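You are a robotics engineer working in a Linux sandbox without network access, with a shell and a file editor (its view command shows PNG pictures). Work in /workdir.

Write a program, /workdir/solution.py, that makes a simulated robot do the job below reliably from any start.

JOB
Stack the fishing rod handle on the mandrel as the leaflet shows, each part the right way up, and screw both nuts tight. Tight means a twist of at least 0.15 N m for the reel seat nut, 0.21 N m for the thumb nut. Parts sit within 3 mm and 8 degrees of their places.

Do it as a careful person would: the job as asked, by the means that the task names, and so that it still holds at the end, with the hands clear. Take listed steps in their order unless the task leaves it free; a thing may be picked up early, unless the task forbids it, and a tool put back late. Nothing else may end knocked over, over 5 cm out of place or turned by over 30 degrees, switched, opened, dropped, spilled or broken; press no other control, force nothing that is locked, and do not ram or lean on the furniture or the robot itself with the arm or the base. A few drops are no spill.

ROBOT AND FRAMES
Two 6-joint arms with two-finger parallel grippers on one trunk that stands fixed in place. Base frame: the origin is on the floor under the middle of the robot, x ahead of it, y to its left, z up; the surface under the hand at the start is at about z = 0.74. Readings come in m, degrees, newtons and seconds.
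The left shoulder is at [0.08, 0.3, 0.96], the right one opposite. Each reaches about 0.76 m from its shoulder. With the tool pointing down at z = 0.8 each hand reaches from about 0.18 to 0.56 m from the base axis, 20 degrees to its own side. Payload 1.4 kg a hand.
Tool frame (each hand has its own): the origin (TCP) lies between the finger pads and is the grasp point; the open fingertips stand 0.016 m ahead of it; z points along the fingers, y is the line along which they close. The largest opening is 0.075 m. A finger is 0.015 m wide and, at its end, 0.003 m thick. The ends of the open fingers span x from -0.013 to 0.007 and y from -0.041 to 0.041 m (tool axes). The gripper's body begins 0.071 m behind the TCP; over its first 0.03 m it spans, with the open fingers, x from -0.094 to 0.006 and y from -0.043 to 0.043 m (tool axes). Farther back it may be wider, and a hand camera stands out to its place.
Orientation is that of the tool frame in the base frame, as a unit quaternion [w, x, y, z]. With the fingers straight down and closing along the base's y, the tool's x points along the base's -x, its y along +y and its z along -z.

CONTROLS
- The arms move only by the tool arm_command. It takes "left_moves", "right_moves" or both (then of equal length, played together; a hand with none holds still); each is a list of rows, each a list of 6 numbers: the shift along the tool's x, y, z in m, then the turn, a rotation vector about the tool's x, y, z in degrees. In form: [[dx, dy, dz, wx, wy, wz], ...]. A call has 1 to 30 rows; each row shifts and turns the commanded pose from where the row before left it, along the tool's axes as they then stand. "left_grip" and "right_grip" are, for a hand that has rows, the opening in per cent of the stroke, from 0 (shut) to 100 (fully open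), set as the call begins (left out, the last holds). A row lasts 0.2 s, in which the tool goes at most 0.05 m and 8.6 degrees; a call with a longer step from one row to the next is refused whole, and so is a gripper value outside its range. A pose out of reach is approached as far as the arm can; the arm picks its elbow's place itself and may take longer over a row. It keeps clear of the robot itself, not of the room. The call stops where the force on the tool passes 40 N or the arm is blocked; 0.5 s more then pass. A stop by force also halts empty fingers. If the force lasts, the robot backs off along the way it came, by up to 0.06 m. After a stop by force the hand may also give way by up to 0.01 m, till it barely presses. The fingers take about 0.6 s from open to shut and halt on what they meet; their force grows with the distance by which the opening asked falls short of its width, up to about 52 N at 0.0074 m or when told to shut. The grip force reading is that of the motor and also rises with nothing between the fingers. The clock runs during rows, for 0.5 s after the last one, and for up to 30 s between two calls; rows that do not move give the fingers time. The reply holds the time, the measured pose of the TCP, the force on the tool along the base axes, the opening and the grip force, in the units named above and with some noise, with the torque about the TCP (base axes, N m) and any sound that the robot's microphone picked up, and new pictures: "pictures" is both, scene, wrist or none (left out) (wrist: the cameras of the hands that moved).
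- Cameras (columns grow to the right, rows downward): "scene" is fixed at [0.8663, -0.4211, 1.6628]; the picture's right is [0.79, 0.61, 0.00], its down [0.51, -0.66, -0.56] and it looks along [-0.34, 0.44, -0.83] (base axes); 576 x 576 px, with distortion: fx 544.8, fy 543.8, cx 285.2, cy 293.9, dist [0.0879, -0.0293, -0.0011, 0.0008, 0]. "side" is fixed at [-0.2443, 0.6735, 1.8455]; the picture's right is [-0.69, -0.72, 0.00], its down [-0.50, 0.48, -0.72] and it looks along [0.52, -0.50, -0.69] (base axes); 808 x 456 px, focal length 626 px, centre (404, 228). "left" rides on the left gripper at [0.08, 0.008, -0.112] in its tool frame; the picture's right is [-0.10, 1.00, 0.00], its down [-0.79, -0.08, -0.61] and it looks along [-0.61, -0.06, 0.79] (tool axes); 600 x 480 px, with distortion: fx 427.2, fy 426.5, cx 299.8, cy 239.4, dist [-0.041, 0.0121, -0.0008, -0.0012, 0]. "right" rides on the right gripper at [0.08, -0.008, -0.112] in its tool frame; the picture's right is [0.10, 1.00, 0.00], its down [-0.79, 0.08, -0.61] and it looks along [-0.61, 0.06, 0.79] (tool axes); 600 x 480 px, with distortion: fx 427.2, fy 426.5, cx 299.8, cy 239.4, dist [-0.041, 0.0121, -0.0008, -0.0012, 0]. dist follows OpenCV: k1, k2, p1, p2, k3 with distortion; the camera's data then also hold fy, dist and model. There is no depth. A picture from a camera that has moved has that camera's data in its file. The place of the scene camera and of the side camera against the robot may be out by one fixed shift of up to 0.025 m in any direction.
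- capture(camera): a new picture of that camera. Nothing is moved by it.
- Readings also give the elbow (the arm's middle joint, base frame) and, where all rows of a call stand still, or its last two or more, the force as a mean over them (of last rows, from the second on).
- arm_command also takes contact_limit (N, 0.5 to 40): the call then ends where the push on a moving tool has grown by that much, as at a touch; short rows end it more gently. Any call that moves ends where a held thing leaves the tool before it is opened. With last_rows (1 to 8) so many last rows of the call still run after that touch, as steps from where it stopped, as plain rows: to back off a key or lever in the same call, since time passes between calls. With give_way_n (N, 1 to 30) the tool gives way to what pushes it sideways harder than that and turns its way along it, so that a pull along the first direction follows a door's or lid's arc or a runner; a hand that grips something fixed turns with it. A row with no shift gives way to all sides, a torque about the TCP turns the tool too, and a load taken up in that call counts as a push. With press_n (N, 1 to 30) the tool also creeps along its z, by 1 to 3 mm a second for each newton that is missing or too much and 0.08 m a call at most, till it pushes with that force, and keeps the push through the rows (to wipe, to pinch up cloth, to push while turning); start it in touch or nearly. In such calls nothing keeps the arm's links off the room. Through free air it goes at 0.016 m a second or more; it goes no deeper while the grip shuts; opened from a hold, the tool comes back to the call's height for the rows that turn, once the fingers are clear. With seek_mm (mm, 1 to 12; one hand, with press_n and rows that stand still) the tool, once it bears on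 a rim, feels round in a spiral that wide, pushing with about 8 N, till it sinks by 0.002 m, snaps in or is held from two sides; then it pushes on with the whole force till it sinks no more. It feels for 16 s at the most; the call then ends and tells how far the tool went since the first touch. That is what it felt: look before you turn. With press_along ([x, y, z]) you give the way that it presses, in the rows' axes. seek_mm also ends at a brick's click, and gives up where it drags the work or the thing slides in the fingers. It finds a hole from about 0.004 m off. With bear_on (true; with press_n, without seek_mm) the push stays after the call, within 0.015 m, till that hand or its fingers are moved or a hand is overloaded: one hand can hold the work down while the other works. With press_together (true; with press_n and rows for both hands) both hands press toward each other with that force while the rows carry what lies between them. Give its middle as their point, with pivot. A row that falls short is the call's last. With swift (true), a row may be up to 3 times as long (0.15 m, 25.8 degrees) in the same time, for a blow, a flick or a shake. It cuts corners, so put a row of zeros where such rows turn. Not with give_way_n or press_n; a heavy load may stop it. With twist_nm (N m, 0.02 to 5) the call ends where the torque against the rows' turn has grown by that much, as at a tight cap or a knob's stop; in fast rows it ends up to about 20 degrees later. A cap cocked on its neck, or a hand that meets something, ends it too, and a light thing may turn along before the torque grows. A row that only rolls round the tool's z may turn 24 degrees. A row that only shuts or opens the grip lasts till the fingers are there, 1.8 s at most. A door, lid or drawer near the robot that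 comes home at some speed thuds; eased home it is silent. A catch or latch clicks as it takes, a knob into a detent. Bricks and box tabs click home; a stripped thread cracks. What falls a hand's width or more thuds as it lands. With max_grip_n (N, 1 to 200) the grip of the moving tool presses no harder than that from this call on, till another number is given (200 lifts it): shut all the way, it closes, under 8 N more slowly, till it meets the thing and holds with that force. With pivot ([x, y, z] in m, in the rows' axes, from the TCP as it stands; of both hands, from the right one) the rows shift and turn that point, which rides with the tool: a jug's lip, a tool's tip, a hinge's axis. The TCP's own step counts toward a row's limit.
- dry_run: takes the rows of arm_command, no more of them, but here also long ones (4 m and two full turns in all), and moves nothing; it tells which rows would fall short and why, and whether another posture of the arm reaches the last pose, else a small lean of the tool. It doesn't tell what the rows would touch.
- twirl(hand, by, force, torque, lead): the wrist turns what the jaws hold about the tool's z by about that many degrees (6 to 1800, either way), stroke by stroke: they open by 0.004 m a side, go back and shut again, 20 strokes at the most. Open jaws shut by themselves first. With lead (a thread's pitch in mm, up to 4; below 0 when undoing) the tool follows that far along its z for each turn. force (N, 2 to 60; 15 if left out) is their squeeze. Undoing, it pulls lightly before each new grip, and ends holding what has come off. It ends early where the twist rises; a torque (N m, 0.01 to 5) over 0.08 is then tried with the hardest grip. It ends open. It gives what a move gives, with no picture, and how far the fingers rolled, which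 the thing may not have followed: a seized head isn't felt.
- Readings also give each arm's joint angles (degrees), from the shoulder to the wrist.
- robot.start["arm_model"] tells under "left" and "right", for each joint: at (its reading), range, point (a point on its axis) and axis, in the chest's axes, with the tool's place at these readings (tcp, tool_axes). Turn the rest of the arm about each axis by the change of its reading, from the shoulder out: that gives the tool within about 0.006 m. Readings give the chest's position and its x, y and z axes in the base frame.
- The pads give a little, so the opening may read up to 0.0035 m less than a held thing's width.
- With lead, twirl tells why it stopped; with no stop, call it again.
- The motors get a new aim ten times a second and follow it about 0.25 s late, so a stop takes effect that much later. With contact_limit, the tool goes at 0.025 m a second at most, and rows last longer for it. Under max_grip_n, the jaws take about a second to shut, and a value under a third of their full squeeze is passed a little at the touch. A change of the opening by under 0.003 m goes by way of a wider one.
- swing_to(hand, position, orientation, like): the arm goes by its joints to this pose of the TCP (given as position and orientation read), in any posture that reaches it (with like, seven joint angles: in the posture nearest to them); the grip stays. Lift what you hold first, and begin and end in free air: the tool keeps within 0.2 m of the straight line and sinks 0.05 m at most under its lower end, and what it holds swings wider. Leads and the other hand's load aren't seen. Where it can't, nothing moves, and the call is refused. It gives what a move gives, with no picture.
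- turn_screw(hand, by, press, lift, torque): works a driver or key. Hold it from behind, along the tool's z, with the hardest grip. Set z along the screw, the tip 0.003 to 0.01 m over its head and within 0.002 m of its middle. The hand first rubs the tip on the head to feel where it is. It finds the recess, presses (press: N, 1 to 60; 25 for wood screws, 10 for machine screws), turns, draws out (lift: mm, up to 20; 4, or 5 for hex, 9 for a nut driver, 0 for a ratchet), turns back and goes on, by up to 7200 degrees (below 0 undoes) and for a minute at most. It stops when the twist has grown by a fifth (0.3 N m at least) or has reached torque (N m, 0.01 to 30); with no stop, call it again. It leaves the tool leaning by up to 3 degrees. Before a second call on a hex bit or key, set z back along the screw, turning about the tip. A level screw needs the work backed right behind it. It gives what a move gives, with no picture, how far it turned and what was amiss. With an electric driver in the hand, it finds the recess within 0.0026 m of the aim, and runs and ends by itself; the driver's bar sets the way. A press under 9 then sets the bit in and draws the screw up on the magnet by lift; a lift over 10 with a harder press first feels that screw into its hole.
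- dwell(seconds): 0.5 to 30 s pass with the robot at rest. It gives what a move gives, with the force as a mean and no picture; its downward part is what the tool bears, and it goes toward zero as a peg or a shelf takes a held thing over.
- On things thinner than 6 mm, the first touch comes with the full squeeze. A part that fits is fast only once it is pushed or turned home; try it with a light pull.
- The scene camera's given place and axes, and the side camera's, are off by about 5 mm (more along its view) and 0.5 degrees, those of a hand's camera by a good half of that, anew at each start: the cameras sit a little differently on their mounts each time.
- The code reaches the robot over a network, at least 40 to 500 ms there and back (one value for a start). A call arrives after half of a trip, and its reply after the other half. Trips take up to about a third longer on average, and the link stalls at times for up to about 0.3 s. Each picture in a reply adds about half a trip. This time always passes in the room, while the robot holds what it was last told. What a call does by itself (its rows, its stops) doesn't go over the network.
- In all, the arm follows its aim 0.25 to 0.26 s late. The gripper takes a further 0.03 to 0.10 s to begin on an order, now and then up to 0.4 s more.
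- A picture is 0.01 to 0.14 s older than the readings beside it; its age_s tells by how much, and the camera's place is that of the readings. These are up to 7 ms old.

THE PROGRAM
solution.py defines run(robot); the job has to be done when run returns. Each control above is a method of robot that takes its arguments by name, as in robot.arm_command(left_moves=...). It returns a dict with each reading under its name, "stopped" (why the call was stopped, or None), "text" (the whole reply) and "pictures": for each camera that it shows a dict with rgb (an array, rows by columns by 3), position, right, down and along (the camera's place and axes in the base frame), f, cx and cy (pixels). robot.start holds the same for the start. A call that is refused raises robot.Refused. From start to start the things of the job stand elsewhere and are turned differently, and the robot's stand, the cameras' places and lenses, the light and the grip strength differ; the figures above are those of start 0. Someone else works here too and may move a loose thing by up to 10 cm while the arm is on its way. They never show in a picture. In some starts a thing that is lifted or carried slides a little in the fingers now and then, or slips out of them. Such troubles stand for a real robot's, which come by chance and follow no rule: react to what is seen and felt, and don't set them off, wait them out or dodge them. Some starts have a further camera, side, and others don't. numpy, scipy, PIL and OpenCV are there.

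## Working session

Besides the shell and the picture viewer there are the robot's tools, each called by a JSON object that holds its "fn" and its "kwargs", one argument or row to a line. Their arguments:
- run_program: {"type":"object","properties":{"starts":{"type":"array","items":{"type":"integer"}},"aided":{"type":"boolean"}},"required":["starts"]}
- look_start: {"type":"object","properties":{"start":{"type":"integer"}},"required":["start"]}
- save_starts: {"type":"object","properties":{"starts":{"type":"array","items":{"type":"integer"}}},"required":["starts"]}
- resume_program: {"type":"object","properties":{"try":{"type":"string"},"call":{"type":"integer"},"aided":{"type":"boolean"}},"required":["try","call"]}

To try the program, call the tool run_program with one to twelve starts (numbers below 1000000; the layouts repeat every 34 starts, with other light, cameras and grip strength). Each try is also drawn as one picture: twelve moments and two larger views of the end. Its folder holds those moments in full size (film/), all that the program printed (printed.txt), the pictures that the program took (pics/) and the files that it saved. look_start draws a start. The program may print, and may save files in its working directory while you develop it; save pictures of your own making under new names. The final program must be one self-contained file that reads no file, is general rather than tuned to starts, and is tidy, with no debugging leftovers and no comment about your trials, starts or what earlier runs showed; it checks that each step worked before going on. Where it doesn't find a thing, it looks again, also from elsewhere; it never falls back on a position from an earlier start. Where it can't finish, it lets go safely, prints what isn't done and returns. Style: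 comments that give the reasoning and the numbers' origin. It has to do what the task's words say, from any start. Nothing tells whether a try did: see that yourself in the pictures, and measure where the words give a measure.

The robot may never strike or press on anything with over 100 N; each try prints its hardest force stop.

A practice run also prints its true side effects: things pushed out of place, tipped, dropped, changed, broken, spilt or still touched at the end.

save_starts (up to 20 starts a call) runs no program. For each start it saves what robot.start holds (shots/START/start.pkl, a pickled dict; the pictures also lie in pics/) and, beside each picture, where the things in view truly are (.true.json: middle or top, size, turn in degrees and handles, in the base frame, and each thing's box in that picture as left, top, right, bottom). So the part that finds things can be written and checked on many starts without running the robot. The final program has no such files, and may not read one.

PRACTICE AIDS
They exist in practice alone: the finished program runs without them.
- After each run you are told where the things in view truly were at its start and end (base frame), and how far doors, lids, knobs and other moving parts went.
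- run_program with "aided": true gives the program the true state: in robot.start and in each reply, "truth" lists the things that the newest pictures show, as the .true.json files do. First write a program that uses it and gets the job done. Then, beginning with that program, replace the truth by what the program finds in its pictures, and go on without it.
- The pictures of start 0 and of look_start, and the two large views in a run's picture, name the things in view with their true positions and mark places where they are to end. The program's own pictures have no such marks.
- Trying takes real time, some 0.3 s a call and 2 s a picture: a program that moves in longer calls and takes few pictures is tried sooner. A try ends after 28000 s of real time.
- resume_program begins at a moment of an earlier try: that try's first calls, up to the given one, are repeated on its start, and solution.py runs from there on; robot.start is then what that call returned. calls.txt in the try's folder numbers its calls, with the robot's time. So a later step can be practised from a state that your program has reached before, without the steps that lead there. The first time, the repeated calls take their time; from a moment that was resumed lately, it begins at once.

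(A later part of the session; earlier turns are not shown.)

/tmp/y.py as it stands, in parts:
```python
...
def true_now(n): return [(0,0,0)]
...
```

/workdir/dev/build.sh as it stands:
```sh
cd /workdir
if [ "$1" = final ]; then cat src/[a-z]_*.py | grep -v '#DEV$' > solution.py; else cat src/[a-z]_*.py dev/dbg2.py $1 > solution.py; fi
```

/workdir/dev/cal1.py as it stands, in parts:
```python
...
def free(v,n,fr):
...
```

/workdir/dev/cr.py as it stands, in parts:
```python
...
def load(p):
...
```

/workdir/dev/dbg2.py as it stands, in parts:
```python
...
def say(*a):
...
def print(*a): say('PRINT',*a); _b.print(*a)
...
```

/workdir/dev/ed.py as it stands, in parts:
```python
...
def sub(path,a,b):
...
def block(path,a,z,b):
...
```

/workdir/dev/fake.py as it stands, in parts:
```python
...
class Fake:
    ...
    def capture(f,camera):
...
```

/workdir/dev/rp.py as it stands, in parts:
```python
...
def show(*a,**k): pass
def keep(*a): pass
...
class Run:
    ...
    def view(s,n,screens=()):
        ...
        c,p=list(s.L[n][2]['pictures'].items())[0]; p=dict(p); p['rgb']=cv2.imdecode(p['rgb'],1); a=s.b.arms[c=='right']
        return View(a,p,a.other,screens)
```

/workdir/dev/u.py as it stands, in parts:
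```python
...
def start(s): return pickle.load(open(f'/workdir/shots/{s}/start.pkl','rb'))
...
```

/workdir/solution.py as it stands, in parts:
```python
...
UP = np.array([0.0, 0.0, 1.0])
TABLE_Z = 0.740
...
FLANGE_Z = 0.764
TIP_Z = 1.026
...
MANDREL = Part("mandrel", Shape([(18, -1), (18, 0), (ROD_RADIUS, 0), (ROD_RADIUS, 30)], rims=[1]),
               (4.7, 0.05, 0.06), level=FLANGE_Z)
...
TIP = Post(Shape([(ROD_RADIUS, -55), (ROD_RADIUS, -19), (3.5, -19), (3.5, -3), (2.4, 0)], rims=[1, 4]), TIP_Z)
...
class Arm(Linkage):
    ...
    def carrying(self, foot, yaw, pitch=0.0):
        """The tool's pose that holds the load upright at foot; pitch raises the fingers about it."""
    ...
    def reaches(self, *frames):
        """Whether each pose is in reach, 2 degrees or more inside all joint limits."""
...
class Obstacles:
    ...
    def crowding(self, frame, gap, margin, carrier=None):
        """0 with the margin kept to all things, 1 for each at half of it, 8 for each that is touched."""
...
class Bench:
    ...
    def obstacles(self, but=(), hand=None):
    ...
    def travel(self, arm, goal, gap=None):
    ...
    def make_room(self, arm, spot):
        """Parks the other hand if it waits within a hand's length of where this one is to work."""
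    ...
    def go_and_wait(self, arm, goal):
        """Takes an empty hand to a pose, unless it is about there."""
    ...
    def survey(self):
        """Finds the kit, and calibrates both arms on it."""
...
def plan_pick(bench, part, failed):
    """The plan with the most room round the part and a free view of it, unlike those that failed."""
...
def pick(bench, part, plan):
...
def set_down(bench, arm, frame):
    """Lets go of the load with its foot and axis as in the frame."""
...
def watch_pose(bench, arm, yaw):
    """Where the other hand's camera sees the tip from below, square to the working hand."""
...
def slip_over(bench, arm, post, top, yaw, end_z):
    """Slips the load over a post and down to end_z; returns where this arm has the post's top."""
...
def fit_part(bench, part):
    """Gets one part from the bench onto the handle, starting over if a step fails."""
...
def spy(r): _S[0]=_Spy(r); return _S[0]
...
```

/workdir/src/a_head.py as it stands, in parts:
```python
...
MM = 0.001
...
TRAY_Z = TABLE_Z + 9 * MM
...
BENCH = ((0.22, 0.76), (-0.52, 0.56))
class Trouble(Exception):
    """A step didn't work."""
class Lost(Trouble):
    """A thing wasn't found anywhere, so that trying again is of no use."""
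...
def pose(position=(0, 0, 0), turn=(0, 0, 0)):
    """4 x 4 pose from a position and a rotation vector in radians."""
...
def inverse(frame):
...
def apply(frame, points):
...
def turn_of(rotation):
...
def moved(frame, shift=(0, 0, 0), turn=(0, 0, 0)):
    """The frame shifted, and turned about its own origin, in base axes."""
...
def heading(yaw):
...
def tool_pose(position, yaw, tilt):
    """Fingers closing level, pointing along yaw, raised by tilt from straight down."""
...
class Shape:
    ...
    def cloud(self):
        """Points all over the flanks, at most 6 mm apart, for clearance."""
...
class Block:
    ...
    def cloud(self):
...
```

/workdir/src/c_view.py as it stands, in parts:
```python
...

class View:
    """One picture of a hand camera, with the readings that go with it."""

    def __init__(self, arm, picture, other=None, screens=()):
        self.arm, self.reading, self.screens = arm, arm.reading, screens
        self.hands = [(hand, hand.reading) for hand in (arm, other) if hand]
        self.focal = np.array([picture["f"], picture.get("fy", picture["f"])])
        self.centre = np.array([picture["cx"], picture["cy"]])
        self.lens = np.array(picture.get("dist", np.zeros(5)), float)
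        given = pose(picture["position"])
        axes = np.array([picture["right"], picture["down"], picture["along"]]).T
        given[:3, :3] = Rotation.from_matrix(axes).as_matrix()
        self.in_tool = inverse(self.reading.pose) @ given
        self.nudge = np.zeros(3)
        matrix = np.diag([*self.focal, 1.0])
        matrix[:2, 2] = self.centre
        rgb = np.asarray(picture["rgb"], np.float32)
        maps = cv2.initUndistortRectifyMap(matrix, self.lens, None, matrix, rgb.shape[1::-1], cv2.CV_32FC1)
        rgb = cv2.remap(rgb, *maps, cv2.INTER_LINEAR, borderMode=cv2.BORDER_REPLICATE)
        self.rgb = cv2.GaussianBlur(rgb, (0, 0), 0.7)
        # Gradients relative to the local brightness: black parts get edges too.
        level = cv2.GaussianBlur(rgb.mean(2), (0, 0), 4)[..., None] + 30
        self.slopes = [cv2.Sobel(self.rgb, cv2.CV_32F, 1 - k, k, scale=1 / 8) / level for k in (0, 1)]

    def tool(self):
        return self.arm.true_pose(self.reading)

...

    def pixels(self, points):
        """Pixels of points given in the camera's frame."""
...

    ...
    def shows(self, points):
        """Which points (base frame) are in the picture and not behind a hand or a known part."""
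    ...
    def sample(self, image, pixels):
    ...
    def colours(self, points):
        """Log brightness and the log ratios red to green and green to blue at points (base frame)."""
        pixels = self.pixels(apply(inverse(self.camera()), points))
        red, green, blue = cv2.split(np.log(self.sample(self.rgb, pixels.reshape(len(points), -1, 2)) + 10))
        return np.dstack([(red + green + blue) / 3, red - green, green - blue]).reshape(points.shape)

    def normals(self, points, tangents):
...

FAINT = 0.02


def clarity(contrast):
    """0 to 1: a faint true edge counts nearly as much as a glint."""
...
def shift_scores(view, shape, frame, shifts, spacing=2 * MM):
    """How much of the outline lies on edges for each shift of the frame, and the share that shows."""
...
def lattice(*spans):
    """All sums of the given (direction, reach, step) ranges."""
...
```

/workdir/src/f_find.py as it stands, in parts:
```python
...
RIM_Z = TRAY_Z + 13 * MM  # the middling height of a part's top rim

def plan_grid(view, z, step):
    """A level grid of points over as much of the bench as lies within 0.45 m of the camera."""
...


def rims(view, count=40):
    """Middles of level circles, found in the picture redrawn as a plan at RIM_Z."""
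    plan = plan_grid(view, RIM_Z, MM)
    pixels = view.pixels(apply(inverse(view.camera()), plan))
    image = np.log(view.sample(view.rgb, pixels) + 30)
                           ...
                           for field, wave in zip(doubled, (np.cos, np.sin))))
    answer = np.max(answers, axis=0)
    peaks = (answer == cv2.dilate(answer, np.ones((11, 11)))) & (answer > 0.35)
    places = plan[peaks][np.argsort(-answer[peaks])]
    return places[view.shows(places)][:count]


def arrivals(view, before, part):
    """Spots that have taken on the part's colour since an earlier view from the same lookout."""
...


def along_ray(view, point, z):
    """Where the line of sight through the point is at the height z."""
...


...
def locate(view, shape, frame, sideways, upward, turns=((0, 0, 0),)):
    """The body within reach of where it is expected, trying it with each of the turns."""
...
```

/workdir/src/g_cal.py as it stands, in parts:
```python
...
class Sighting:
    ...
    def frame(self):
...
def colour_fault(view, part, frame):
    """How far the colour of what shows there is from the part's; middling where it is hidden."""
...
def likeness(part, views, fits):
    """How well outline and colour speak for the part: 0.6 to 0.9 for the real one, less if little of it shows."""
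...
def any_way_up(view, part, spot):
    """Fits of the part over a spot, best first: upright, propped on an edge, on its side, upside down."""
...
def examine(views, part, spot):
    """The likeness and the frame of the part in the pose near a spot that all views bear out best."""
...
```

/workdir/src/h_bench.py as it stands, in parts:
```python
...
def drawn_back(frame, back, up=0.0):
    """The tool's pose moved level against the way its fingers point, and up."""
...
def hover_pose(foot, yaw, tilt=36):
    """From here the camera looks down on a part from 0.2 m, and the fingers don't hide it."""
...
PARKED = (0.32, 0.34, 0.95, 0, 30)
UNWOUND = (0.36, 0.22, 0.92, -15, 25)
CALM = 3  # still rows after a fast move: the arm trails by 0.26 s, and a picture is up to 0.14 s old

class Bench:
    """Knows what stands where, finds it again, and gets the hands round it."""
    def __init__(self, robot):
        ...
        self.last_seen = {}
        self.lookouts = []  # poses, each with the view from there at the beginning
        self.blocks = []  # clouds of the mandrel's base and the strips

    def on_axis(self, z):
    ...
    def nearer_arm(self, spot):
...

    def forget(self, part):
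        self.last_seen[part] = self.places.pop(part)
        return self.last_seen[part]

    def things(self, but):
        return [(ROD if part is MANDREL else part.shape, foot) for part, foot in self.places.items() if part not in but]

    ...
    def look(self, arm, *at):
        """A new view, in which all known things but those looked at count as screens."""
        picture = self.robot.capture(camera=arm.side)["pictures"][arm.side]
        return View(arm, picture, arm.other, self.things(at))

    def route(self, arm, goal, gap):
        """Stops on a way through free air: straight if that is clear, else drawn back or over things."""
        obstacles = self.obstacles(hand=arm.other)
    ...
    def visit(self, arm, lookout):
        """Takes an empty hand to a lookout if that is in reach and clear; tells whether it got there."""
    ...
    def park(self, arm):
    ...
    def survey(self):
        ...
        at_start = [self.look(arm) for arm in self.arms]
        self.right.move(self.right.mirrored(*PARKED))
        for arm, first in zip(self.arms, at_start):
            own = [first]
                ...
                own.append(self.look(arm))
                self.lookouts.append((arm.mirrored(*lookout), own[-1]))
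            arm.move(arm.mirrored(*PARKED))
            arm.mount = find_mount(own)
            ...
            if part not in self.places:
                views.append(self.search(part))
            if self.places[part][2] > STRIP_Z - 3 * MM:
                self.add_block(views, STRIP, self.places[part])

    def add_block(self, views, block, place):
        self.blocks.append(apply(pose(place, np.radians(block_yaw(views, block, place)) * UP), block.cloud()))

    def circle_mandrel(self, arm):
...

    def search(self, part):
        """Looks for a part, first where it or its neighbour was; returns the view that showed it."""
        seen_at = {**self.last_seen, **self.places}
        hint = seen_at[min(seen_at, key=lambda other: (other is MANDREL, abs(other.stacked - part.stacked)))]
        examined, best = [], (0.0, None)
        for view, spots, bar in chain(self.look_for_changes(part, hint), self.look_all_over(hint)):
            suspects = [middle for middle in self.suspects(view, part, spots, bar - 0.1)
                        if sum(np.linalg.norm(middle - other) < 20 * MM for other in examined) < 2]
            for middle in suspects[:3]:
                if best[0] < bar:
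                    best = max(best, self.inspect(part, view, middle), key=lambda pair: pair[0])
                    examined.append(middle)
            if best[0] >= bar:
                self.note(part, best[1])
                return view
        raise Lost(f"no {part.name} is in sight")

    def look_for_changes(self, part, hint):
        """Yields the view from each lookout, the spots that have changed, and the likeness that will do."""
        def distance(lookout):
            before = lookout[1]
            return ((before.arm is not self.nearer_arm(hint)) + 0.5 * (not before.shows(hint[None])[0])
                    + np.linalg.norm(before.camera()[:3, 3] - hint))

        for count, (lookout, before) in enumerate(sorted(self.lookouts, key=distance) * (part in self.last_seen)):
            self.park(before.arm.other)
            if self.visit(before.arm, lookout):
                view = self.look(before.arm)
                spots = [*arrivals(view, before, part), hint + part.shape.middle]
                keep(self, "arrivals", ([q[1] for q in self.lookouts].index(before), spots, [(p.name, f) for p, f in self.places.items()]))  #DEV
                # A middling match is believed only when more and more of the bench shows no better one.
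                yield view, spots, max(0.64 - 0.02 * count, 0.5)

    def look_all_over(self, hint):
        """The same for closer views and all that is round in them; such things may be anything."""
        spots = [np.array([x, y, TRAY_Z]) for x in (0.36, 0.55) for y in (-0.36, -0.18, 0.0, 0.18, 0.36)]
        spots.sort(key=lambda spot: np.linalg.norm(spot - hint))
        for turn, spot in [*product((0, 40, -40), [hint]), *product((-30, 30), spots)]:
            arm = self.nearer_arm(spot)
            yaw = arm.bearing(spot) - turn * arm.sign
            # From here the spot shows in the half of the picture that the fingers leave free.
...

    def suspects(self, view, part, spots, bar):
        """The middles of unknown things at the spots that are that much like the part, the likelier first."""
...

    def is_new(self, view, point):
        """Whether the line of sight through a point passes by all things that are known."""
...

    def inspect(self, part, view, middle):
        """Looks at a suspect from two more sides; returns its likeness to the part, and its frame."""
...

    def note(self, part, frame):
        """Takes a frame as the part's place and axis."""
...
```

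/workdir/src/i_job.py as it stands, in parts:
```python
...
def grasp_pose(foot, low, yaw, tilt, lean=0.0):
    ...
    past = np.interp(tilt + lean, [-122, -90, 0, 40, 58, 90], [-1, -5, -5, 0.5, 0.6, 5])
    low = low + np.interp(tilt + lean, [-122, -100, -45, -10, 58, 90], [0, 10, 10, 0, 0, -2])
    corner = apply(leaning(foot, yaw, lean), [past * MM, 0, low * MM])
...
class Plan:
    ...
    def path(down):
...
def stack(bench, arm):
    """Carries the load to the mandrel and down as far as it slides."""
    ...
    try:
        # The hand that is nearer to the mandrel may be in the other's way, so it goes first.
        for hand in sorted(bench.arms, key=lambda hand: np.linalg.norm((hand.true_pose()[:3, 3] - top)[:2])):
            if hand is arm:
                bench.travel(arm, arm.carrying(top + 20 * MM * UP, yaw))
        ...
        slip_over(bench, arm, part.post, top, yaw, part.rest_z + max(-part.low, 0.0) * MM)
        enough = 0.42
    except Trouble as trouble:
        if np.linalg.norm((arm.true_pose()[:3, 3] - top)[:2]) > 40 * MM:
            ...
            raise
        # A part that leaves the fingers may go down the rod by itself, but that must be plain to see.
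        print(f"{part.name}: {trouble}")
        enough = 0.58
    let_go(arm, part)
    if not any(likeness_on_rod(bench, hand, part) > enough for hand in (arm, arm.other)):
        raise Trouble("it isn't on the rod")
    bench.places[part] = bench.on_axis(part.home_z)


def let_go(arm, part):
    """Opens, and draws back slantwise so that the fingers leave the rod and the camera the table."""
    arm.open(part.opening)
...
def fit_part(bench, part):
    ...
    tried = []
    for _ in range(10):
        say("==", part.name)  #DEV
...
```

```bash
cd /workdir && python3 - <<'E'
import pickle,glob,numpy as np,cv2
ims=[]
for k in (12,18,21,23,25,30):
    s=pickle.load(open(f'shots/{k}/start.pkl','rb')); a=np.asarray(s['pictures']['scene']['rgb']); b=np.asarray(s['pictures']['side']['rgb'])
    ims.append(np.hstack([cv2.resize(a,(330,330),interpolation=cv2.INTER_AREA),cv2.resize(b[:,150:-150],(370,330),interpolation=cv2.INTER_AREA)]))
cv2.imwrite('/tmp/a.png',np.vstack([np.hstack(ims[i:i+2]) for i in(0,2,4)])[...,::-1])
print([p.split('/')[1] for p in sorted(glob.glob('shots/*/start.pkl')) if 'side' not in pickle.load(open(p,'rb'))['pictures']], len(glob.glob('shots/*')))
print([p for p in sorted(glob.glob('runs/033*')) if not glob.glob(p+'/pics/000_side.png')])
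E
```

```text
[] 34
[]
```

View /tmp/a.png

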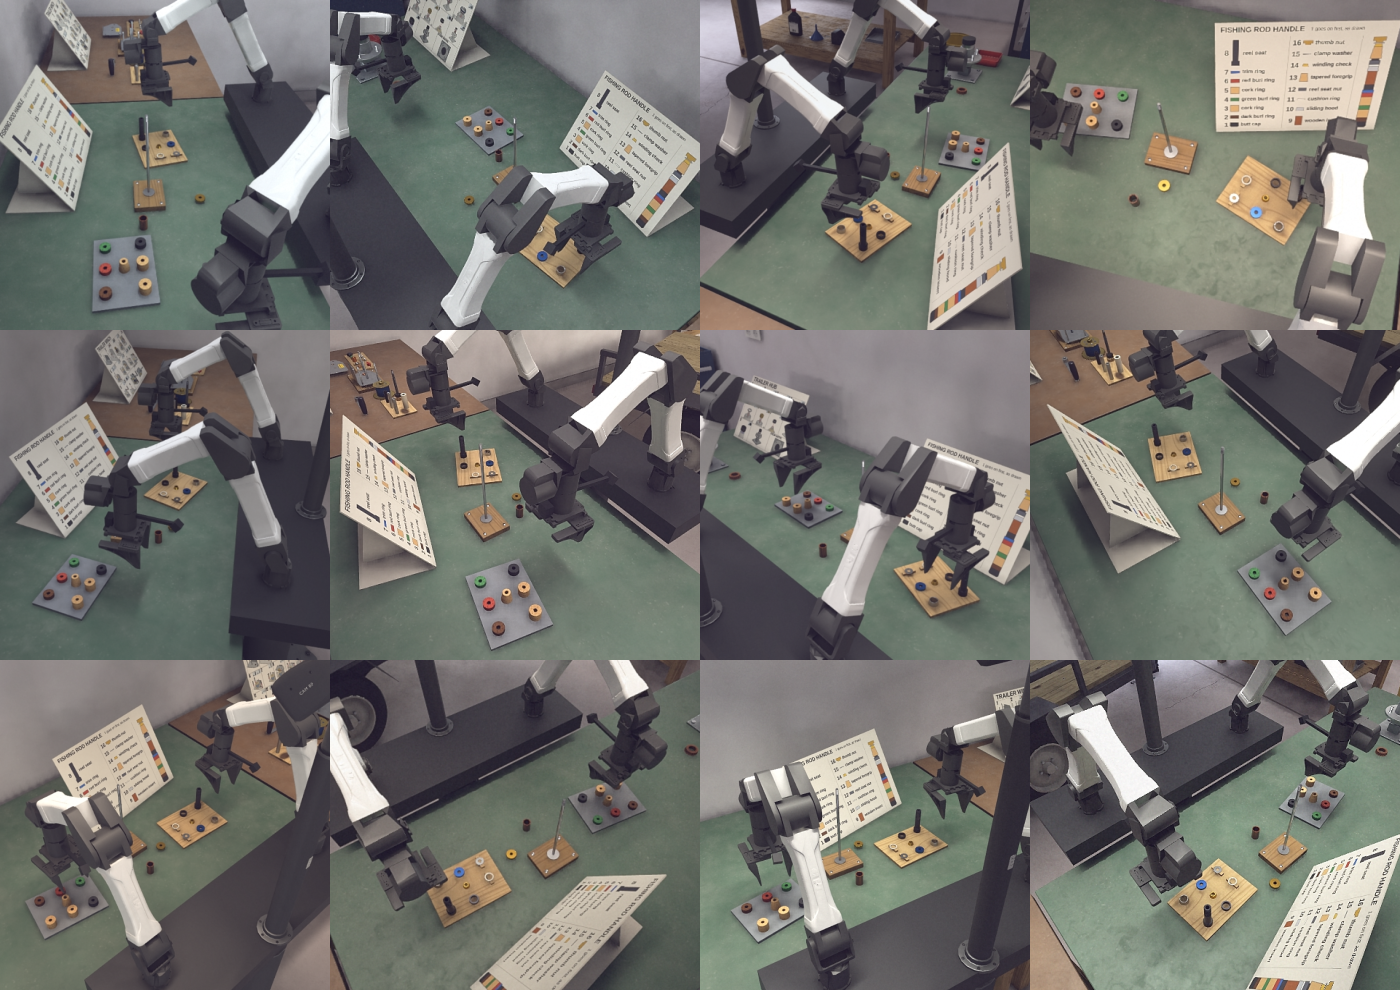

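```bash
cd /workdir && cp -r src src_034 && cat dev/ed.py && python3 - <<'E'
import sys; sys.path.insert(0,'dev')
from ed import *
s=open('src/c_view.py').read()
old=s[s.index('class View:'):s.index('    def pixels(')]
new='''class View:
    """One picture, with the hands and the known things that may hide something in it."""

    arm = None  # the arm that carries the camera

    def __init__(self, picture, arms, screens=()):
        self.hands, self.screens = [(arm, arm.reading) for arm in arms], screens
        self.focal = np.array([picture["f"], picture.get("fy", picture["f"])])
        self.centre = np.array([picture["cx"], picture["cy"]])
        self.given = pose(picture["position"], turn_of(np.c_[picture["right"], picture["down"], picture["along"]]))
        self.nudge = np.zeros(3)  # a shift of the camera that brings known things into place
        matrix = np.diag([*self.focal, 1.0])
        matrix[:2, 2] = self.centre
        rgb, lens = np.asarray(picture["rgb"], np.float32), np.array(picture.get("dist", np.zeros(5)), float)
        maps = cv2.initUndistortRectifyMap(matrix, lens, None, matrix, rgb.shape[1::-1], cv2.CV_32FC1)
        rgb = cv2.remap(rgb, *maps, cv2.INTER_LINEAR, borderMode=cv2.BORDER_REPLICATE)
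        self.rgb = cv2.GaussianBlur(rgb, (0, 0), 0.7)
        # Gradients relative to the local brightness: black parts get edges too.
        level = cv2.GaussianBlur(rgb.mean(2), (0, 0), 4)[..., None] + 30
        self.slopes = [cv2.Sobel(self.rgb, cv2.CV_32F, 1 - k, k, scale=1 / 8) / level for k in (0, 1)]

    def camera(self):
        return moved(self.given, self.nudge)

'''
s=s.replace(old,new)
s=s.replace('''

FAINT = 0.02
''','''

class HandView(View):
    """A picture of a hand camera, whose place follows the arm's calibration as that gets better."""

    def __init__(self, picture, arm, screens=()):
        super().__init__(picture, (arm, arm.other), screens)
        self.arm, self.reading = arm, arm.reading
        self.in_tool = inverse(self.reading.pose) @ self.given

    def tool(self):
        return self.arm.true_pose(self.reading)

    def camera(self):
        mount = self.arm.errors[6:12]
        return moved(self.tool() @ moved(self.in_tool, mount[:3], mount[3:]), self.nudge)


FAINT = 0.02
''')
open('src/c_view.py','w').write(s)
s=open('src/h_bench.py').read(); s=s.replace('return View(arm, picture, arm.other, self.things(at))','return HandView(picture, arm, self.things(at))'); open('src/h_bench.py','w').write(s)
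s=open('dev/rp.py').read(); s=s.replace("return View(a,p,a.other,screens)","return HandView(p,a,screens) if c in('left','right') else View(p,s.b.arms,screens)"); open('dev/rp.py','w').write(s)
E
python3 -c "
import json; t=json.load(open('/workdir/shots/3/pics/000_scene.true.json')); print(type(t), (list(t)[:5] if isinstance(t,dict) else len(t))); print(json.dumps(t)[:900])"; ls shots/3 shots/3/pics
```

```text
import re
def sub(path,a,b):
    s=open(path).read(); assert s.count(a)==1,(path,s.count(a),a); open(path,'w').write(s.replace(a,b))
def block(path,a,z,b):
    s=open(path).read(); i=s.index(a); j=s.index(z,i) if z else len(s); open(path,'w').write(s[:i]+b+s[j:])
<class 'dict'> ['time_s', 'things']
{"time_s": 0.0, "things": [{"name": "butt cap", "centre": [0.401, 0.268, 0.758], "size": [0.03, 0.029, 0.018], "yaw": -100.0, "tilt": 0, "foot_top_z": [0.749, 0.767], "box": [280, 248, 295, 263]}, {"name": "dark burl ring", "centre": [0.512, 0.381, 0.755], "size": [0.029, 0.028, 0.013], "yaw": -100.0, "tilt": 0, "foot_top_z": [0.749, 0.762], "box": [352, 229, 367, 243]}, {"name": "cork ring", "centre": [0.412, 0.332, 0.762], "size": [0.029, 0.028, 0.025], "yaw": -100.0, "tilt": 0, "foot_top_z": [0.749, 0.774], "box": [301, 227, 312, 245]}, {"name": "green burl ring", "centre": [0.49, 0.253, 0.755], "size": [0.029, 0.028, 0.013], "yaw": -100.0, "tilt": 0, "foot_top_z": [0.749, 0.762], "box": [320, 266, 336, 280]}, {"name": "cork ring", "centre": [0.423, 0.396, 0.762], "size": [0.029, 0.028, 0.025], "yaw": -100.0, "tilt": 0, "foot_top_z": [0.749, 0.774], "box": [314, 210, 328, 228]}, {"nam
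shots/3:
pics
start.pkl

shots/3/pics:
000_left.json
000_left.png
000_left.true.json
000_right.json
000_right.png
000_right.true.json
000_scene.json
000_scene.png
000_scene.true.json
000_side.json
000_side.png
000_side.true.json
```

```bash
cd /workdir && python3 - <<'E'
import sys; sys.path.insert(0,'dev')
from ed import *
block('src/f_find.py','def arrivals(','def along_ray(','''def register(view, things):
    """Nudges a fixed camera, which may be out by 25 mm and a bit, till the things show at their places."""
    right, down, along = view.given[:3, :3].T
    shifts = lattice((right, 48 * MM, 1.5 * MM), (down, 48 * MM, 1.5 * MM), (along, 40 * MM, 20 * MM))
    merit = sum(np.multiply(*shift_scores(view, shape, pose(foot), shifts, 4 * MM)) for shape, foot in things)
    view.nudge = view.nudge - shifts[merit.argmax()]


def silhouettes(view, things):
    """A mask of the pixels that the things cover, with 2 px to spare."""
    mask = np.zeros(view.rgb.shape[:2], np.uint8)
    for shape, foot in things:
        pixels = view.pixels(apply(inverse(view.camera()), shape.cloud() + foot))
        cv2.fillConvexPoly(mask, cv2.convexHull(pixels.round().astype(np.int32)), 1)
    return cv2.dilate(mask, np.ones((5, 5)))


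def arrival_map(view, before, gone, come, part):
    """0 to 1 over the bench: where a fixed camera now sees the part's colour and didn't before.

    The things that are known to have gone or come in between are left out.
    """
    now, change = tints(view.rgb), np.inf
    emptied = cv2.inpaint(before.rgb.astype(np.uint8), silhouettes(view, gone), 3, cv2.INPAINT_TELEA)
    for then in tints(before.rgb), tints(emptied.astype(np.float32)):
        # The arms don't come back to quite the same pose, so edges may have shifted by a pixel.
        lowest, highest = (spread(then, np.ones((3, 3))) for spread in (cv2.erode, cv2.dilate))
        change = np.minimum(change, np.linalg.norm(now - np.clip(now, lowest, highest), axis=2))
    answer = np.minimum(change / 0.1, 1) ** 2 / (1 + part.faults(now) ** 2) * (1 - silhouettes(view, come))
    return cv2.GaussianBlur(view.sample(answer, view.pixels(apply(inverse(view.camera()), BENCH_PLAN))), (0, 0), 4)


def peaks(answer, plan, least, apart):
    """The places and heights of an answer's peaks, that many cells apart, the highest first."""
    found = (answer == cv2.dilate(answer, np.ones((2 * apart + 1,) * 2))) & (answer > least)
    order = np.argsort(-answer[found])
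    return plan[found][order], answer[found][order]


''')
block('src/f_find.py','def plan_grid(','def rims(','''def plan_grid(spans, z, step):
    """A level grid of points over spans in x and y."""
    return np.stack(np.meshgrid(*[np.arange(*span, step) for span in spans], [z]), -1)[:, :, 0]


BENCH_PLAN = plan_grid(BENCH, TRAY_Z, 2 * MM)


''')
sub('src/f_find.py','''    plan = plan_grid(view, RIM_Z, MM)
''','''    # Beyond 0.45 m the camera looks at the rims too flatly.
    plan = plan_grid([np.clip(span, at - 0.45, at + 0.45) for span, at in zip(BENCH, view.camera()[:2, 3])], RIM_Z, MM)
''')
sub('src/f_find.py','''    answer = np.max(answers, axis=0)
    peaks = (answer == cv2.dilate(answer, np.ones((11, 11)))) & (answer > 0.35)
    places = plan[peaks][np.argsort(-answer[peaks])]
''','''    places = peaks(np.max(answers, axis=0), plan, 0.35, 5)[0]
''')
sub('src/c_view.py','''        """Log brightness and the log ratios red to green and green to blue at points (base frame)."""
        pixels = self.pixels(apply(inverse(self.camera()), points))
        red, green, blue = cv2.split(np.log(self.sample(self.rgb, pixels.reshape(len(points), -1, 2)) + 10))
        return np.dstack([(red + green + blue) / 3, red - green, green - blue]).reshape(points.shape)
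''','''        """The tints at points given in the base frame."""
        return tints(self.sample(self.rgb, self.pixels(apply(inverse(self.camera()), points))[None]))[0]
''')
sub('src/c_view.py','''class View:
''','''def tints(rgb):
    """Log brightness and the log ratios red to green and green to blue; the 10 calms the grain in the dark."""
    red, green, blue = cv2.split(np.log(rgb + 10))
    return np.dstack([(red + green + blue) / 3, red - green, green - blue])


class View:
''')
E
cat > dev/reg.py <<'E'
from rp import *
import json,time
class R: pass
for k in range(int(sys.argv[1]),34,2):
    r=R(); r.start=pickle.load(open(f'/workdir/shots/{k}/start.pkl','rb')); b=Bench(r)
    T={}
    for c in('scene','side'):
        for t in json.load(open(f'/workdir/shots/{k}/pics/000_{c}.true.json'))['things']:
            if t['name'] in SHAPES: T[tuple(t['centre'])]=t['name']
    things=[(SHAPES[n],np.array(c)-SHAPES[n].middle) for c,n in T.items()]
    o=str(k)
    for c in('scene','side'):
        p=r.start['pictures'][c]; v=View(p,b.arms); t0=time.time(); register(v,things)
        tt=[t for t in json.load(open(f'/workdir/shots/{k}/pics/000_{c}.true.json'))['things'] if t['name'] in SHAPES and 'box' in t]
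        px=np.array([[(t['box'][0]+t['box'][2])/2,(t['box'][1]+t['box'][3])/2] for t in tt]); K=np.diag([*v.focal,1]); K[:2,2]=v.centre
        px=cv2.undistortPoints(px[None],K,np.array(p.get('dist',[0.]*5)),P=K)[:,0]
        e=px-v.pixels(apply(inverse(v.camera()),np.array([t['centre'] for t in tt])))
        o+=f' {c} {np.round(v.nudge*1e3)} mean{e.mean(0).round(1)} max {np.abs(e).max():.1f} {time.time()-t0:.0f}s'
    print(o)
E
cd dev; export OMP_NUM_THREADS=1; (python3 reg.py 0 > /tmp/r0 2>&1 & python3 reg.py 1 > /tmp/r1 2>&1; wait); cat /tmp/r0 /tmp/r1 | tr -s ' ' | cut -c1-140
```

```text
0 scene [0. 5. 3.] mean[0.6 0.4] max 2.5 3s side [ -4. 17. -15.] mean[0.4 0.9] max 3.8 2s
2 scene [-3. -9. -7.] mean[0.1 1. ] max 4.1 3s side [-11. 9. -10.] mean[0.6 0.8] max 2.1 3s
4 scene [5. 5. 0.] mean[0.6 0.2] max 1.6 3s side [-7. 5. -1.] mean[0.2 2. ] max 8.0 2s
6 scene [-20. -14. 3.] mean[0.2 0.3] max 0.9 3s side [-21. -10. -6.] mean[0.2 0.8] max 2.0 3s
8 scene [ -9. 7. -17.] mean[0.5 0.8] max 1.7 3s side [-13. 7. -2.] mean[0.5 0.9] max 5.2 2s
10 scene [13. -2. -4.] mean[0.1 0.8] max 2.8 3s side [11. 3. -0.] mean[0.9 0.9] max 4.9 2s
12 scene [-7. 5. -6.] mean[0. 0.] max 1.5 3s side [ -1. 14. -17.] mean[0.5 0.5] max 1.2 2s
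14 scene [-10. 3. 3.] mean[0.3 1. ] max 3.7 3s side [-18. 5. -11.] mean[0.6 0.7] max 1.7 3s
16 scene [-12. 15. -5.] mean[0.3 1.1] max 3.0 3s side [-14. 4. -4.] mean[0.5 1.3] max 8.2 3s
18 scene [-14. 8. -16.] mean[ 0.8 -0.2] max 4.4 3s side [-8. 4. -3.] mean[1.1 0.6] max 2.5 2s
20 scene [-6. -9. -5.] mean[1.1 0.9] max 3.3 3s side [ -1. -15. -15.] mean[0.7 0.6] max 2.3 2s
22 scene [ -0. 20. -13.] mean[1.2 1.1] max 4.4 3s side [-5. 12. -8.] mean[0.5 0.7] max 1.9 2s
24 scene [ 1. 13. 13.] mean[0.1 0.5] max 2.1 3s side [ -2. 15. -21.] mean[0.6 1.3] max 11.3 3s
26 scene [ 17. -23. 2.] mean[0.7 0.5] max 3.0 3s side [ 5. -18. -13.] mean[0.7 0.2] max 1.4 2s
28 scene [-1. -4. 3.] mean[0.4 1.1] max 2.6 3s side [ 5. -12. -16.] mean[0.3 0.8] max 4.5 2s
30 scene [ -8. 3. -11.] mean[0.2 0.8] max 3.9 3s side [-10. 1. 7.] mean[0.3 0.9] max 2.2 3s
32 scene [ 7. 14. 4.] mean[0.4 0. ] max 1.6 3s side [ 3. -2. -0.] mean[0.5 0.7] max 1.2 3s
1 scene [13. 7. 0.] mean[-0.1 0. ] max 3.1 3s side [ 6. 7. -1.] mean[-0.2 0.5] max 3.8 2s
3 scene [14. 2. -3.] mean[1. 0.6] max 2.6 3s side [ 6. 22. -1.] mean[0.7 0.8] max 1.5 3s
5 scene [-20. -27. 21.] mean[0.8 0.6] max 4.2 3s side [ 2. -7. 3.] mean[0.4 0.9] max 2.6 3s
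7 scene [ 2. -10. -20.] mean[0.6 0.1] max 2.8 3s side [17. -4. -4.] mean[0.3 0.8] max 1.7 3s
9 scene [-8. -4. 5.] mean[0.1 1.1] max 3.3 3s side [-15. -5. -4.] mean[0.4 0.6] max 1.7 2s
11 scene [-2. 2. 4.] mean[1. 0.8] max 3.0 3s side [-9. -3. -9.] mean[0.5 0.3] max 2.6 3s
13 scene [ 10. -31. -5.] mean[ 0.4 -0.7] max 2.5 3s side [ 2. -12. 0.] mean[-0. 0.8] max 6.5 2s
15 scene [ -5. -5. -11.] mean[0.4 0.7] max 1.9 3s side [ -2. -10. -2.] mean[0.4 0.9] max 2.1 3s
17 scene [ 3. -21. -9.] mean[ 0.5 -0.1] max 1.8 3s side [11. -8. -7.] mean[0.8 0.5] max 1.4 3s
19 scene [ 18. -17. 8.] mean[0. 0.4] max 2.9 3s side [ 4. -10. 1.] mean[1.2 0.5] max 5.2 2s
21 scene [-19. 2. -7.] mean[-0.3 1.4] max 9.3 3s side [-24. -6. -9.] mean[0.8 0.3] max 1.9 3s
23 scene [ 12. 8. -15.] mean[-0.2 1.2] max 7.2 3s side [ 11. 11. -12.] mean[0.8 0.6] max 2.3 3s
25 scene [-8. 5. -9.] mean[0.3 0.3] max 2.2 3s side [-11. 5. -16.] mean[1.1 0.9] max 4.8 3s
27 scene [ -2. 15. -15.] mean[1.1 1. ] max 6.0 3s side [ 1. 9. -0.] mean[0.7 0.2] max 1.9 2s
29 scene [17. 17. 2.] mean[0.5 0.7] max 3.0 3s side [15. 5. 4.] mean[0.8 0.7] max 4.5 3s
31 scene [ 1. 9. 26.] mean[0.7 0.7] max 2.4 3s side [ 9. 10. -12.] mean[0.7 0.7] max 2.6 3s
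33 scene [12. 13. 1.] mean[0.3 0.5] max 2.4 3s side [5. 9. 4.] mean[0.3 0.6] max 2.1 2s
```

```bash
cd /workdir && python3 - <<'E'
import sys; sys.path.insert(0,'dev')
from ed import *
H='src/h_bench.py'
sub(H,'''        self.lookouts = []  # poses, each with the view from there at the beginning
''','''        self.finds = []  # each part that a search has found, with its middle
        self.laid_out, self.first_overviews = {}, []  # the places and the fixed cameras' views after the survey
''')
sub(H,'''                self.lookouts.append((arm.mirrored(*lookout), own[-1]))
''','')
sub(H,'''        self.right.move(self.right.mirrored(*PARKED))
''','''        self.right.move(self.right.mirrored(*PARKED))
''')
sub(H,'''                views.append(self.search(part))
''','''                views += self.search(part)
''')
sub(H,'''                self.add_block(views, STRIP, self.places[part])
''','''                self.add_block(views, STRIP, self.places[part])
        self.laid_out, self.first_overviews = dict(self.places), self.overviews()
        for view in self.first_overviews:
            register(view, self.things())
''')
sub(H,'''    def things(self, but):
''','''    def things(self, but=()):
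''')
sub(H,'''    def route(self, arm, goal, gap):
''','''    def overviews(self):
        """The fixed cameras' views, always with both arms, and so their shadows, in the same pose."""
        for arm in self.inner_arm_first():
            self.park(arm)
            arm.settle(arm.mirrored(*PARKED), MM)
        cameras = [name for name in ("scene", "side") if name in self.robot.start["pictures"]]
        return [View(self.robot.capture(camera=name)["pictures"][name], self.arms) for name in cameras]

    def route(self, arm, goal, gap):
''')
sub(H,'''    def forget(self, part):
''','''    def inner_arm_first(self):
        """The hand that is nearer to the mandrel may be in the other's way."""
        return sorted(self.arms, key=lambda arm: np.linalg.norm((arm.true_pose()[:3, 3] - self.on_axis(0))[:2]))

    def forget(self, part):
''')
block(H,'    def search(self, part):','    def suspects(','''    def search(self, part):
        """Finds a part where something has changed, or else by looking all over; returns the views of it."""
        views = self.find_among(part, chain(self.arrivals(part), self.look_all_over(part)))
        if not views:
            raise Lost(f"no {part.name} is in sight")
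        return views

    def find_among(self, part, suspects):
        """Inspects the suspects in turn and notes the part's place; returns the views of it, if any."""
        best = 0.0, None, []
        for middle, credit in suspects:
            score, frame, views = self.inspect(part, middle)
            # A find that has come to nothing before is believed less each time.
            again = sum(other is part and np.linalg.norm(middle - at) < 15 * MM for other, at in self.finds)
            best = max(best, (score + credit - 0.04 * again, frame, views), key=lambda found: found[0])
            if best[0] > SURE:
                break
        merit, frame, views = best
        if merit < SURE - 0.08:
            return []
        self.finds.append((part, apply(frame, part.shape.middle)))
        self.note(part, frame)
        return views

    def arrivals(self, part):
        """Yields the spots that the fixed cameras suspect, each with the credit that this gives it."""
        if not self.first_overviews:
            return
        shifted = [each for each, foot in self.laid_out.items() if self.places.get(each) is not foot]
        gone = [(each.shape, self.laid_out[each]) for each in shifted]
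        come = [(each.shape, self.places[each]) for each in shifted if each in self.places]
        answer = sum(arrival_map(before, view.rgb, gone, come, part)
                     for before, view in zip(self.first_overviews, self.overviews()))
        keep(self, "arrivals", ([(p.name, self.laid_out[p], self.places.get(p)) for p in shifted], [(p.name, f) for p, f in self.places.items()]))  #DEV
        say("arrivals", *[f"{s[:2] * 1e3}{h:.2f}" for s, h in zip(*peaks(answer, BENCH_PLAN, 0.06, 12))][:5])  #DEV
        for spot, height in list(zip(*peaks(answer, BENCH_PLAN, 0.06, 12)))[:4]:
            yield spot, min(height / 2, 0.2)

    def look_all_over(self, part):
        """Yields what the hand cameras suspect, first round where the part or one like it was."""
        seen_at = {**self.last_seen, **self.places}
        hint = seen_at[min(seen_at, key=lambda other: (other.shape is not part.shape, abs(other.stacked - part.stacked)))]
        spots = [np.array([x, y, TRAY_Z]) for x in (0.36, 0.55) for y in (-0.36, -0.18, 0.0, 0.18, 0.36)]
        spots.sort(key=lambda spot: np.linalg.norm(spot - hint))
        yielded = []
        for turn, spot in [*product((0, 40, -40), [hint]), *product((-30, 30), spots)]:
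            arm = self.nearer_arm(spot)
            yaw = arm.bearing(spot) - turn * arm.sign
            # From here the spot shows in the half of the picture that the fingers leave free.
            if not self.visit(arm, tool_pose(np.r_[spot[:2], 0.88] - 90 * MM * heading(yaw), yaw, 18)):
                continue
            view = self.look(arm)
            for middle in self.suspects(view, part, [*rims(view), hint + part.shape.middle]):
                if all(np.linalg.norm(middle - other) > 12 * MM for other in yielded):
                    yielded.append(middle)
                    yield middle, 0.0

''')
block(H,'    def suspects(','    def is_new(','''    def suspects(self, view, part, spots):
        """The middles of unknown things at the spots that are rather like the part, the likelier first."""
        found = []
        around = lattice((heading(0), 9 * MM, 3 * MM), (heading(90), 9 * MM, 3 * MM))
        for spot in spots:
            if (view.shows(spot[None])[0] and self.is_new(view, spot)
                    and np.percentile(part.faults(view.colours(spot + around)), 20) < 1.5):
                seen = any_way_up(view, part, spot)[0]
                found.append((likeness(part, [view], [seen]), apply(seen.frame, part.shape.middle)))
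                say("search", part.name, round(found[-1][0], 2), found[-1][1] * 1e3)  #DEV
        found.sort(key=lambda pair: -pair[0])
        return [middle for score, middle in found[:3] if score > SURE - 0.1 and self.is_new(view, middle)]

''')
block(H,'    def inspect(','    def note(','''    def inspect(self, part, middle):
        """Looks at a suspect from up to three sides; returns its likeness to the part, its frame and the views."""
        views, arm = [], self.nearer_arm(middle)
        for turns, tilts in (((35, 20, 60), (36, 20)), ((0, -12, 12), (8, 25)), ((-35, -20, -60), (30, 15))):
            hovers = (drawn_back(hover_pose(np.r_[middle[:2], 0.78], arm.bearing(middle) + turn, tilt), back)
                      for back, turn, tilt in product((0, 35 * MM, 70 * MM), turns, tilts))
            if any(self.visit(arm, hover) for hover in hovers):
                views.append(self.look(arm))
        if len(views) < 2:
            return 0.0, None, []
        score, frame = examine(views, part, middle)
        for own in views: show(own, f"exam {score:.2f}", (part.shape, locate(own, part.shape, frame, 2 * MM, 2 * MM)))  #DEV
        keep(self, "inspect", (len(views), middle, [(p.name, f) for p, f in self.places.items()]))  #DEV
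        say("inspect", len(views), round(score, 2), apply(frame, part.shape.middle) * 1e3, frame[:3, 2] * 10, round(part.shape.lowest(frame) * 1e3, 1), true_now(part.name))  #DEV
        # The burl rings differ in colour alone.
        twins = [other for other in PARTS if other.shape is part.shape]
        by_colour = min(twins, key=lambda other: sum(colour_fault(view, other, frame) for view in views))
        new = any(self.is_new(view, apply(frame, part.shape.middle)) for view in views)
        return score * (by_colour.name == part.name and new), frame, views

''')
sub(H,'''CALM = 3''','''SURE = 0.66  # the likeness from which a thing is taken for the part; edges of trays and strips get up to 0.6
CALM = 3''')
F='src/f_find.py'
sub(F,'def arrival_map(view, before, gone, come, part):','def arrival_map(view, later, gone, come, part):')
sub(F,'''where a fixed camera now sees the part's colour and didn't before.''','''where a fixed camera's later picture has the part's colour, and the view hasn't.''')
sub(F,'now, change = tints(view.rgb), np.inf','now, change = tints(later), np.inf')
s=open(F).read().replace('before.rgb','view.rgb'); open(F,'w').write(s)
J='src/i_job.py'
sub(J,'''        # The hand that is nearer to the mandrel may be in the other's way, so it goes first.
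        for hand in sorted(bench.arms, key=lambda hand: np.linalg.norm((hand.true_pose()[:3, 3] - top)[:2])):
''','''        for hand in bench.inner_arm_first():
''')
sub(J,'''        enough = 0.42
''','''        slipped = False
''')
block(J,'''        # A part that leaves the fingers may go down''','''    bench.places[part] = bench.on_axis(part.home_z)''','''        print(f"{part.name}: {trouble}")
        slipped = True
    let_go(arm, part)
    if not any(likeness_on_rod(bench, hand, part) > 0.42 for hand in (arm, arm.other)):
        raise Trouble("it isn't on the rod")
    # A part that leaves the fingers may go down the rod by itself. But a thin one is hard to
    # tell from the top of the stack, so the bench has to be free of it too.
    if slipped and bench.find_among(part, bench.arrivals(part)):
        raise Trouble("it fell beside the rod")
''')
sub(J,'''[-122, -100, -45, -10, 58, 90], [0, 10, 10, 0, 0, -2])''','''[-122, -100, -45, -10, 58, 90, 140], [0, 10, 10, 0, 0, -2, 5])''')
E
python3 -c "
import json
for t in json.load(open('/workdir/shots/3/pics/000_scene.true.json'))['things'][15:]: print(t)"
```

```text
{'name': 'thumb nut', 'centre': [0.366, 0.047, 0.747], 'size': [0.03, 0.03, 0.014], 'yaw': -112.0, 'tilt': 0, 'foot_top_z': [0.74, 0.754], 'box': [215, 323, 233, 338]}
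```

```bash
cd /workdir && python3 - <<'E'
import glob,re,collections,numpy as np
T=collections.defaultdict(list); F=collections.defaultdict(list)
for p in glob.glob('runs/033_*/out.txt')+glob.glob('runs/022_*/out.txt'):
    L=[l for l in open(p) if l.startswith(('home','PRINT','=='))]
    for i,l in enumerate(L):
        m=re.match(r'home (.*) ([\d.]+) \[.*\] ([\d.]+)',l)
        if m:
            j=i
            while j<len(L) and L[j].startswith('home'): j+=1
            (F if j<len(L) and 'on the rod' in L[j] else T)[m[1]].append((float(m[2])-.2*float(m[3]),float(m[2])))
for k in T: print(k.ljust(18),np.round(sorted(np.array(T[k])[:,0])[:5],2),'false',np.round(sorted([f[0] for f in F[k]])[-5:],2))
E
cat > dev/x_drop.py <<'E'

def named(n): return [p for p in PARTS if n in p.name][0]
def target(bench,arm,rng):
    k=rng.rand()
    if k<.5:
        P=np.array([f[:2] for p,f in bench.laid_out.items() if p.level>TABLE_Z and p is not MANDREL and (f[1]-bench.places[MANDREL][1])*arm.sign>0]); h=ConvexHull(P); e=rng.randint(len(h.simplices)); a,b=P[h.simplices[e]]
        return a+(b-a)*rng.rand()+h.equations[e,:2]*rng.uniform(.028,.042)
    if k<.8:
        P=bench.blocks[0][:,:2]; h=ConvexHull(P); e=rng.randint(len(h.simplices)); a,b=P[h.simplices[e]]
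        return a+(b-a)*rng.rand()+h.equations[e,:2]*rng.uniform(-.005,.012)
    P=bench.blocks[rng.randint(1,len(bench.blocks))][:,:2]; return P[rng.choice([0,-1])]+rng.randn(2)*.005
def toss(bench,part,rng):
    tried=[]
    for _ in range(3):
        try:
            if part not in bench.places: bench.search(part)
            tried.append(plan_pick(bench,part,tried)); arm=tried[-1].arm; pick(bench,part,tried[-1])
            for _ in range(200):
                s=np.r_[target(bench,arm,rng),rng.uniform(.86,.98)]
                T=arm.carrying(s,arm.bearing(s),-rng.choice([0,10,25,50]))
                if s[0]<.58 and arm.reaches(T) and bench.obstacles().crowding(T,part.opening,20*MM,arm)==0: break
            else: say('R no spot'); set_down(bench,arm,arm.origin); return
            bench.make_room(arm,s); bench.travel(arm,T); arm.open(part.opening)
            return arm
        except Trouble as t:
            say('R',t)
            if 'left the' in str(t): return
            for arm in bench.arms:
                if arm.load: set_down(bench,arm,arm.origin)
ZZ=[FLANGE_Z]
def stack(bench,arm):
    part=arm.load; top=bench.on_axis(TIP_Z); yaw=arm.bearing(top)
    bench.travel(arm,arm.carrying(top+20*MM*UP,yaw)); bench.go_and_wait(arm.other,watch_pose(bench,arm,yaw))
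    slip_over(bench,arm,TIP,top,yaw,TIP_Z-(11 if part.thread else 15)*MM); let_go(arm,part); bench.places[part]=bench.on_axis(ZZ[0]); ZZ[0]+=part.shape.height
def run(robot):
    robot=spy(robot); bench=Bench(robot); bench.survey(); rng=np.random.RandomState(SEED+int(abs(robot.start['left_position'][0])*1e4+robot.start['right_position'][2]*1e4))
    names=['butt','dark','cork','green','trim','insert','hood','cushion','seat nut','foregrip','check','washer','thumb']
    for n in [names[i] for i in sorted(rng.choice(13,8,replace=False))]:
        part=named(n); say('==',part.name)
        try: toss(bench,part,rng); fit_part(bench,part)
        except Trouble as t: print(t)
SEED=1
E
sh dev/build.sh dev/x_drop.py; sed -i 's/for _ in range(10):/for _ in range(5):/; s/\*product((-30, 30), spots)\]/*product((0,), spots[:3])]/' solution.py; python3 -m pyflakes solution.py 2>/dev/null | head; python3 - <<'E'
import sys; sys.path.insert(0,'/workdir/dev')
from rp import *
import time
r=Run('034_31'); v=View({**r.start['pictures']['scene'],'rgb':cv2.imdecode(r.start['pictures']['scene']['rgb'],1)},r.b.arms)
th=[(SHAPES[n],f) for n,f in r.P if n in SHAPES]; register(v,th); t=time.time()
a=arrival_map(v,v.rgb,th[:3],th[3:4],PARTS[0]); print(a.shape,a.max(),a.dtype,time.time()-t,peaks(a,BENCH_PLAN,.06,12))
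print(len(rims(r.view([i for i,l in enumerate(r.L) if l[0]=='capture'][5]))))
E
```

```text
butt cap           [0.69 0.7  0.71 0.71 0.72] false []
dark burl ring     [0.7  0.71 0.71 0.72 0.72] false [-0.13 -0.05]
cork ring          [0.68 0.69 0.72 0.72 0.74] false []
green burl ring    [0.71 0.75 0.77 0.78 0.78] false [-0.06  0.13]
red burl ring      [0.65 0.67 0.72 0.73 0.75] false [-0.29 -0.19 -0.16 -0.08]
trim ring          [0.47 0.65 0.66 0.66 0.67] false []
reel seat          [0.77 0.83 0.83 0.84 0.84] false []
wooden insert      [0.69 0.71 0.72 0.76 0.78] false [0.24 0.35 0.38 0.47]
sliding hood       [0.27 0.44 0.5  0.6  0.61] false [0.18 0.34]
cushion ring       [0.59 0.64 0.65 0.66 0.67] false [0.   0.22 0.26 0.26]
reel seat nut      [0.5  0.59 0.59 0.6  0.6 ] false [0.34 0.41]
tapered foregrip   [0.67 0.73 0.75 0.75 0.78] false []
winding check      [0.71 0.71 0.71 0.73 0.74] false [-0.04  0.01  0.02  0.27]
clamp washer       [0.48 0.58 0.6  0.61 0.61] false []
thumb nut          [0.7  0.71 0.71 0.75 0.75] false [-0.12  0.03  0.17  0.27]
(540, 270) 0.0 float64 0.04569888114929199 (array([], shape=(0, 3), dtype=float64), array([], dtype=float64))
34
```

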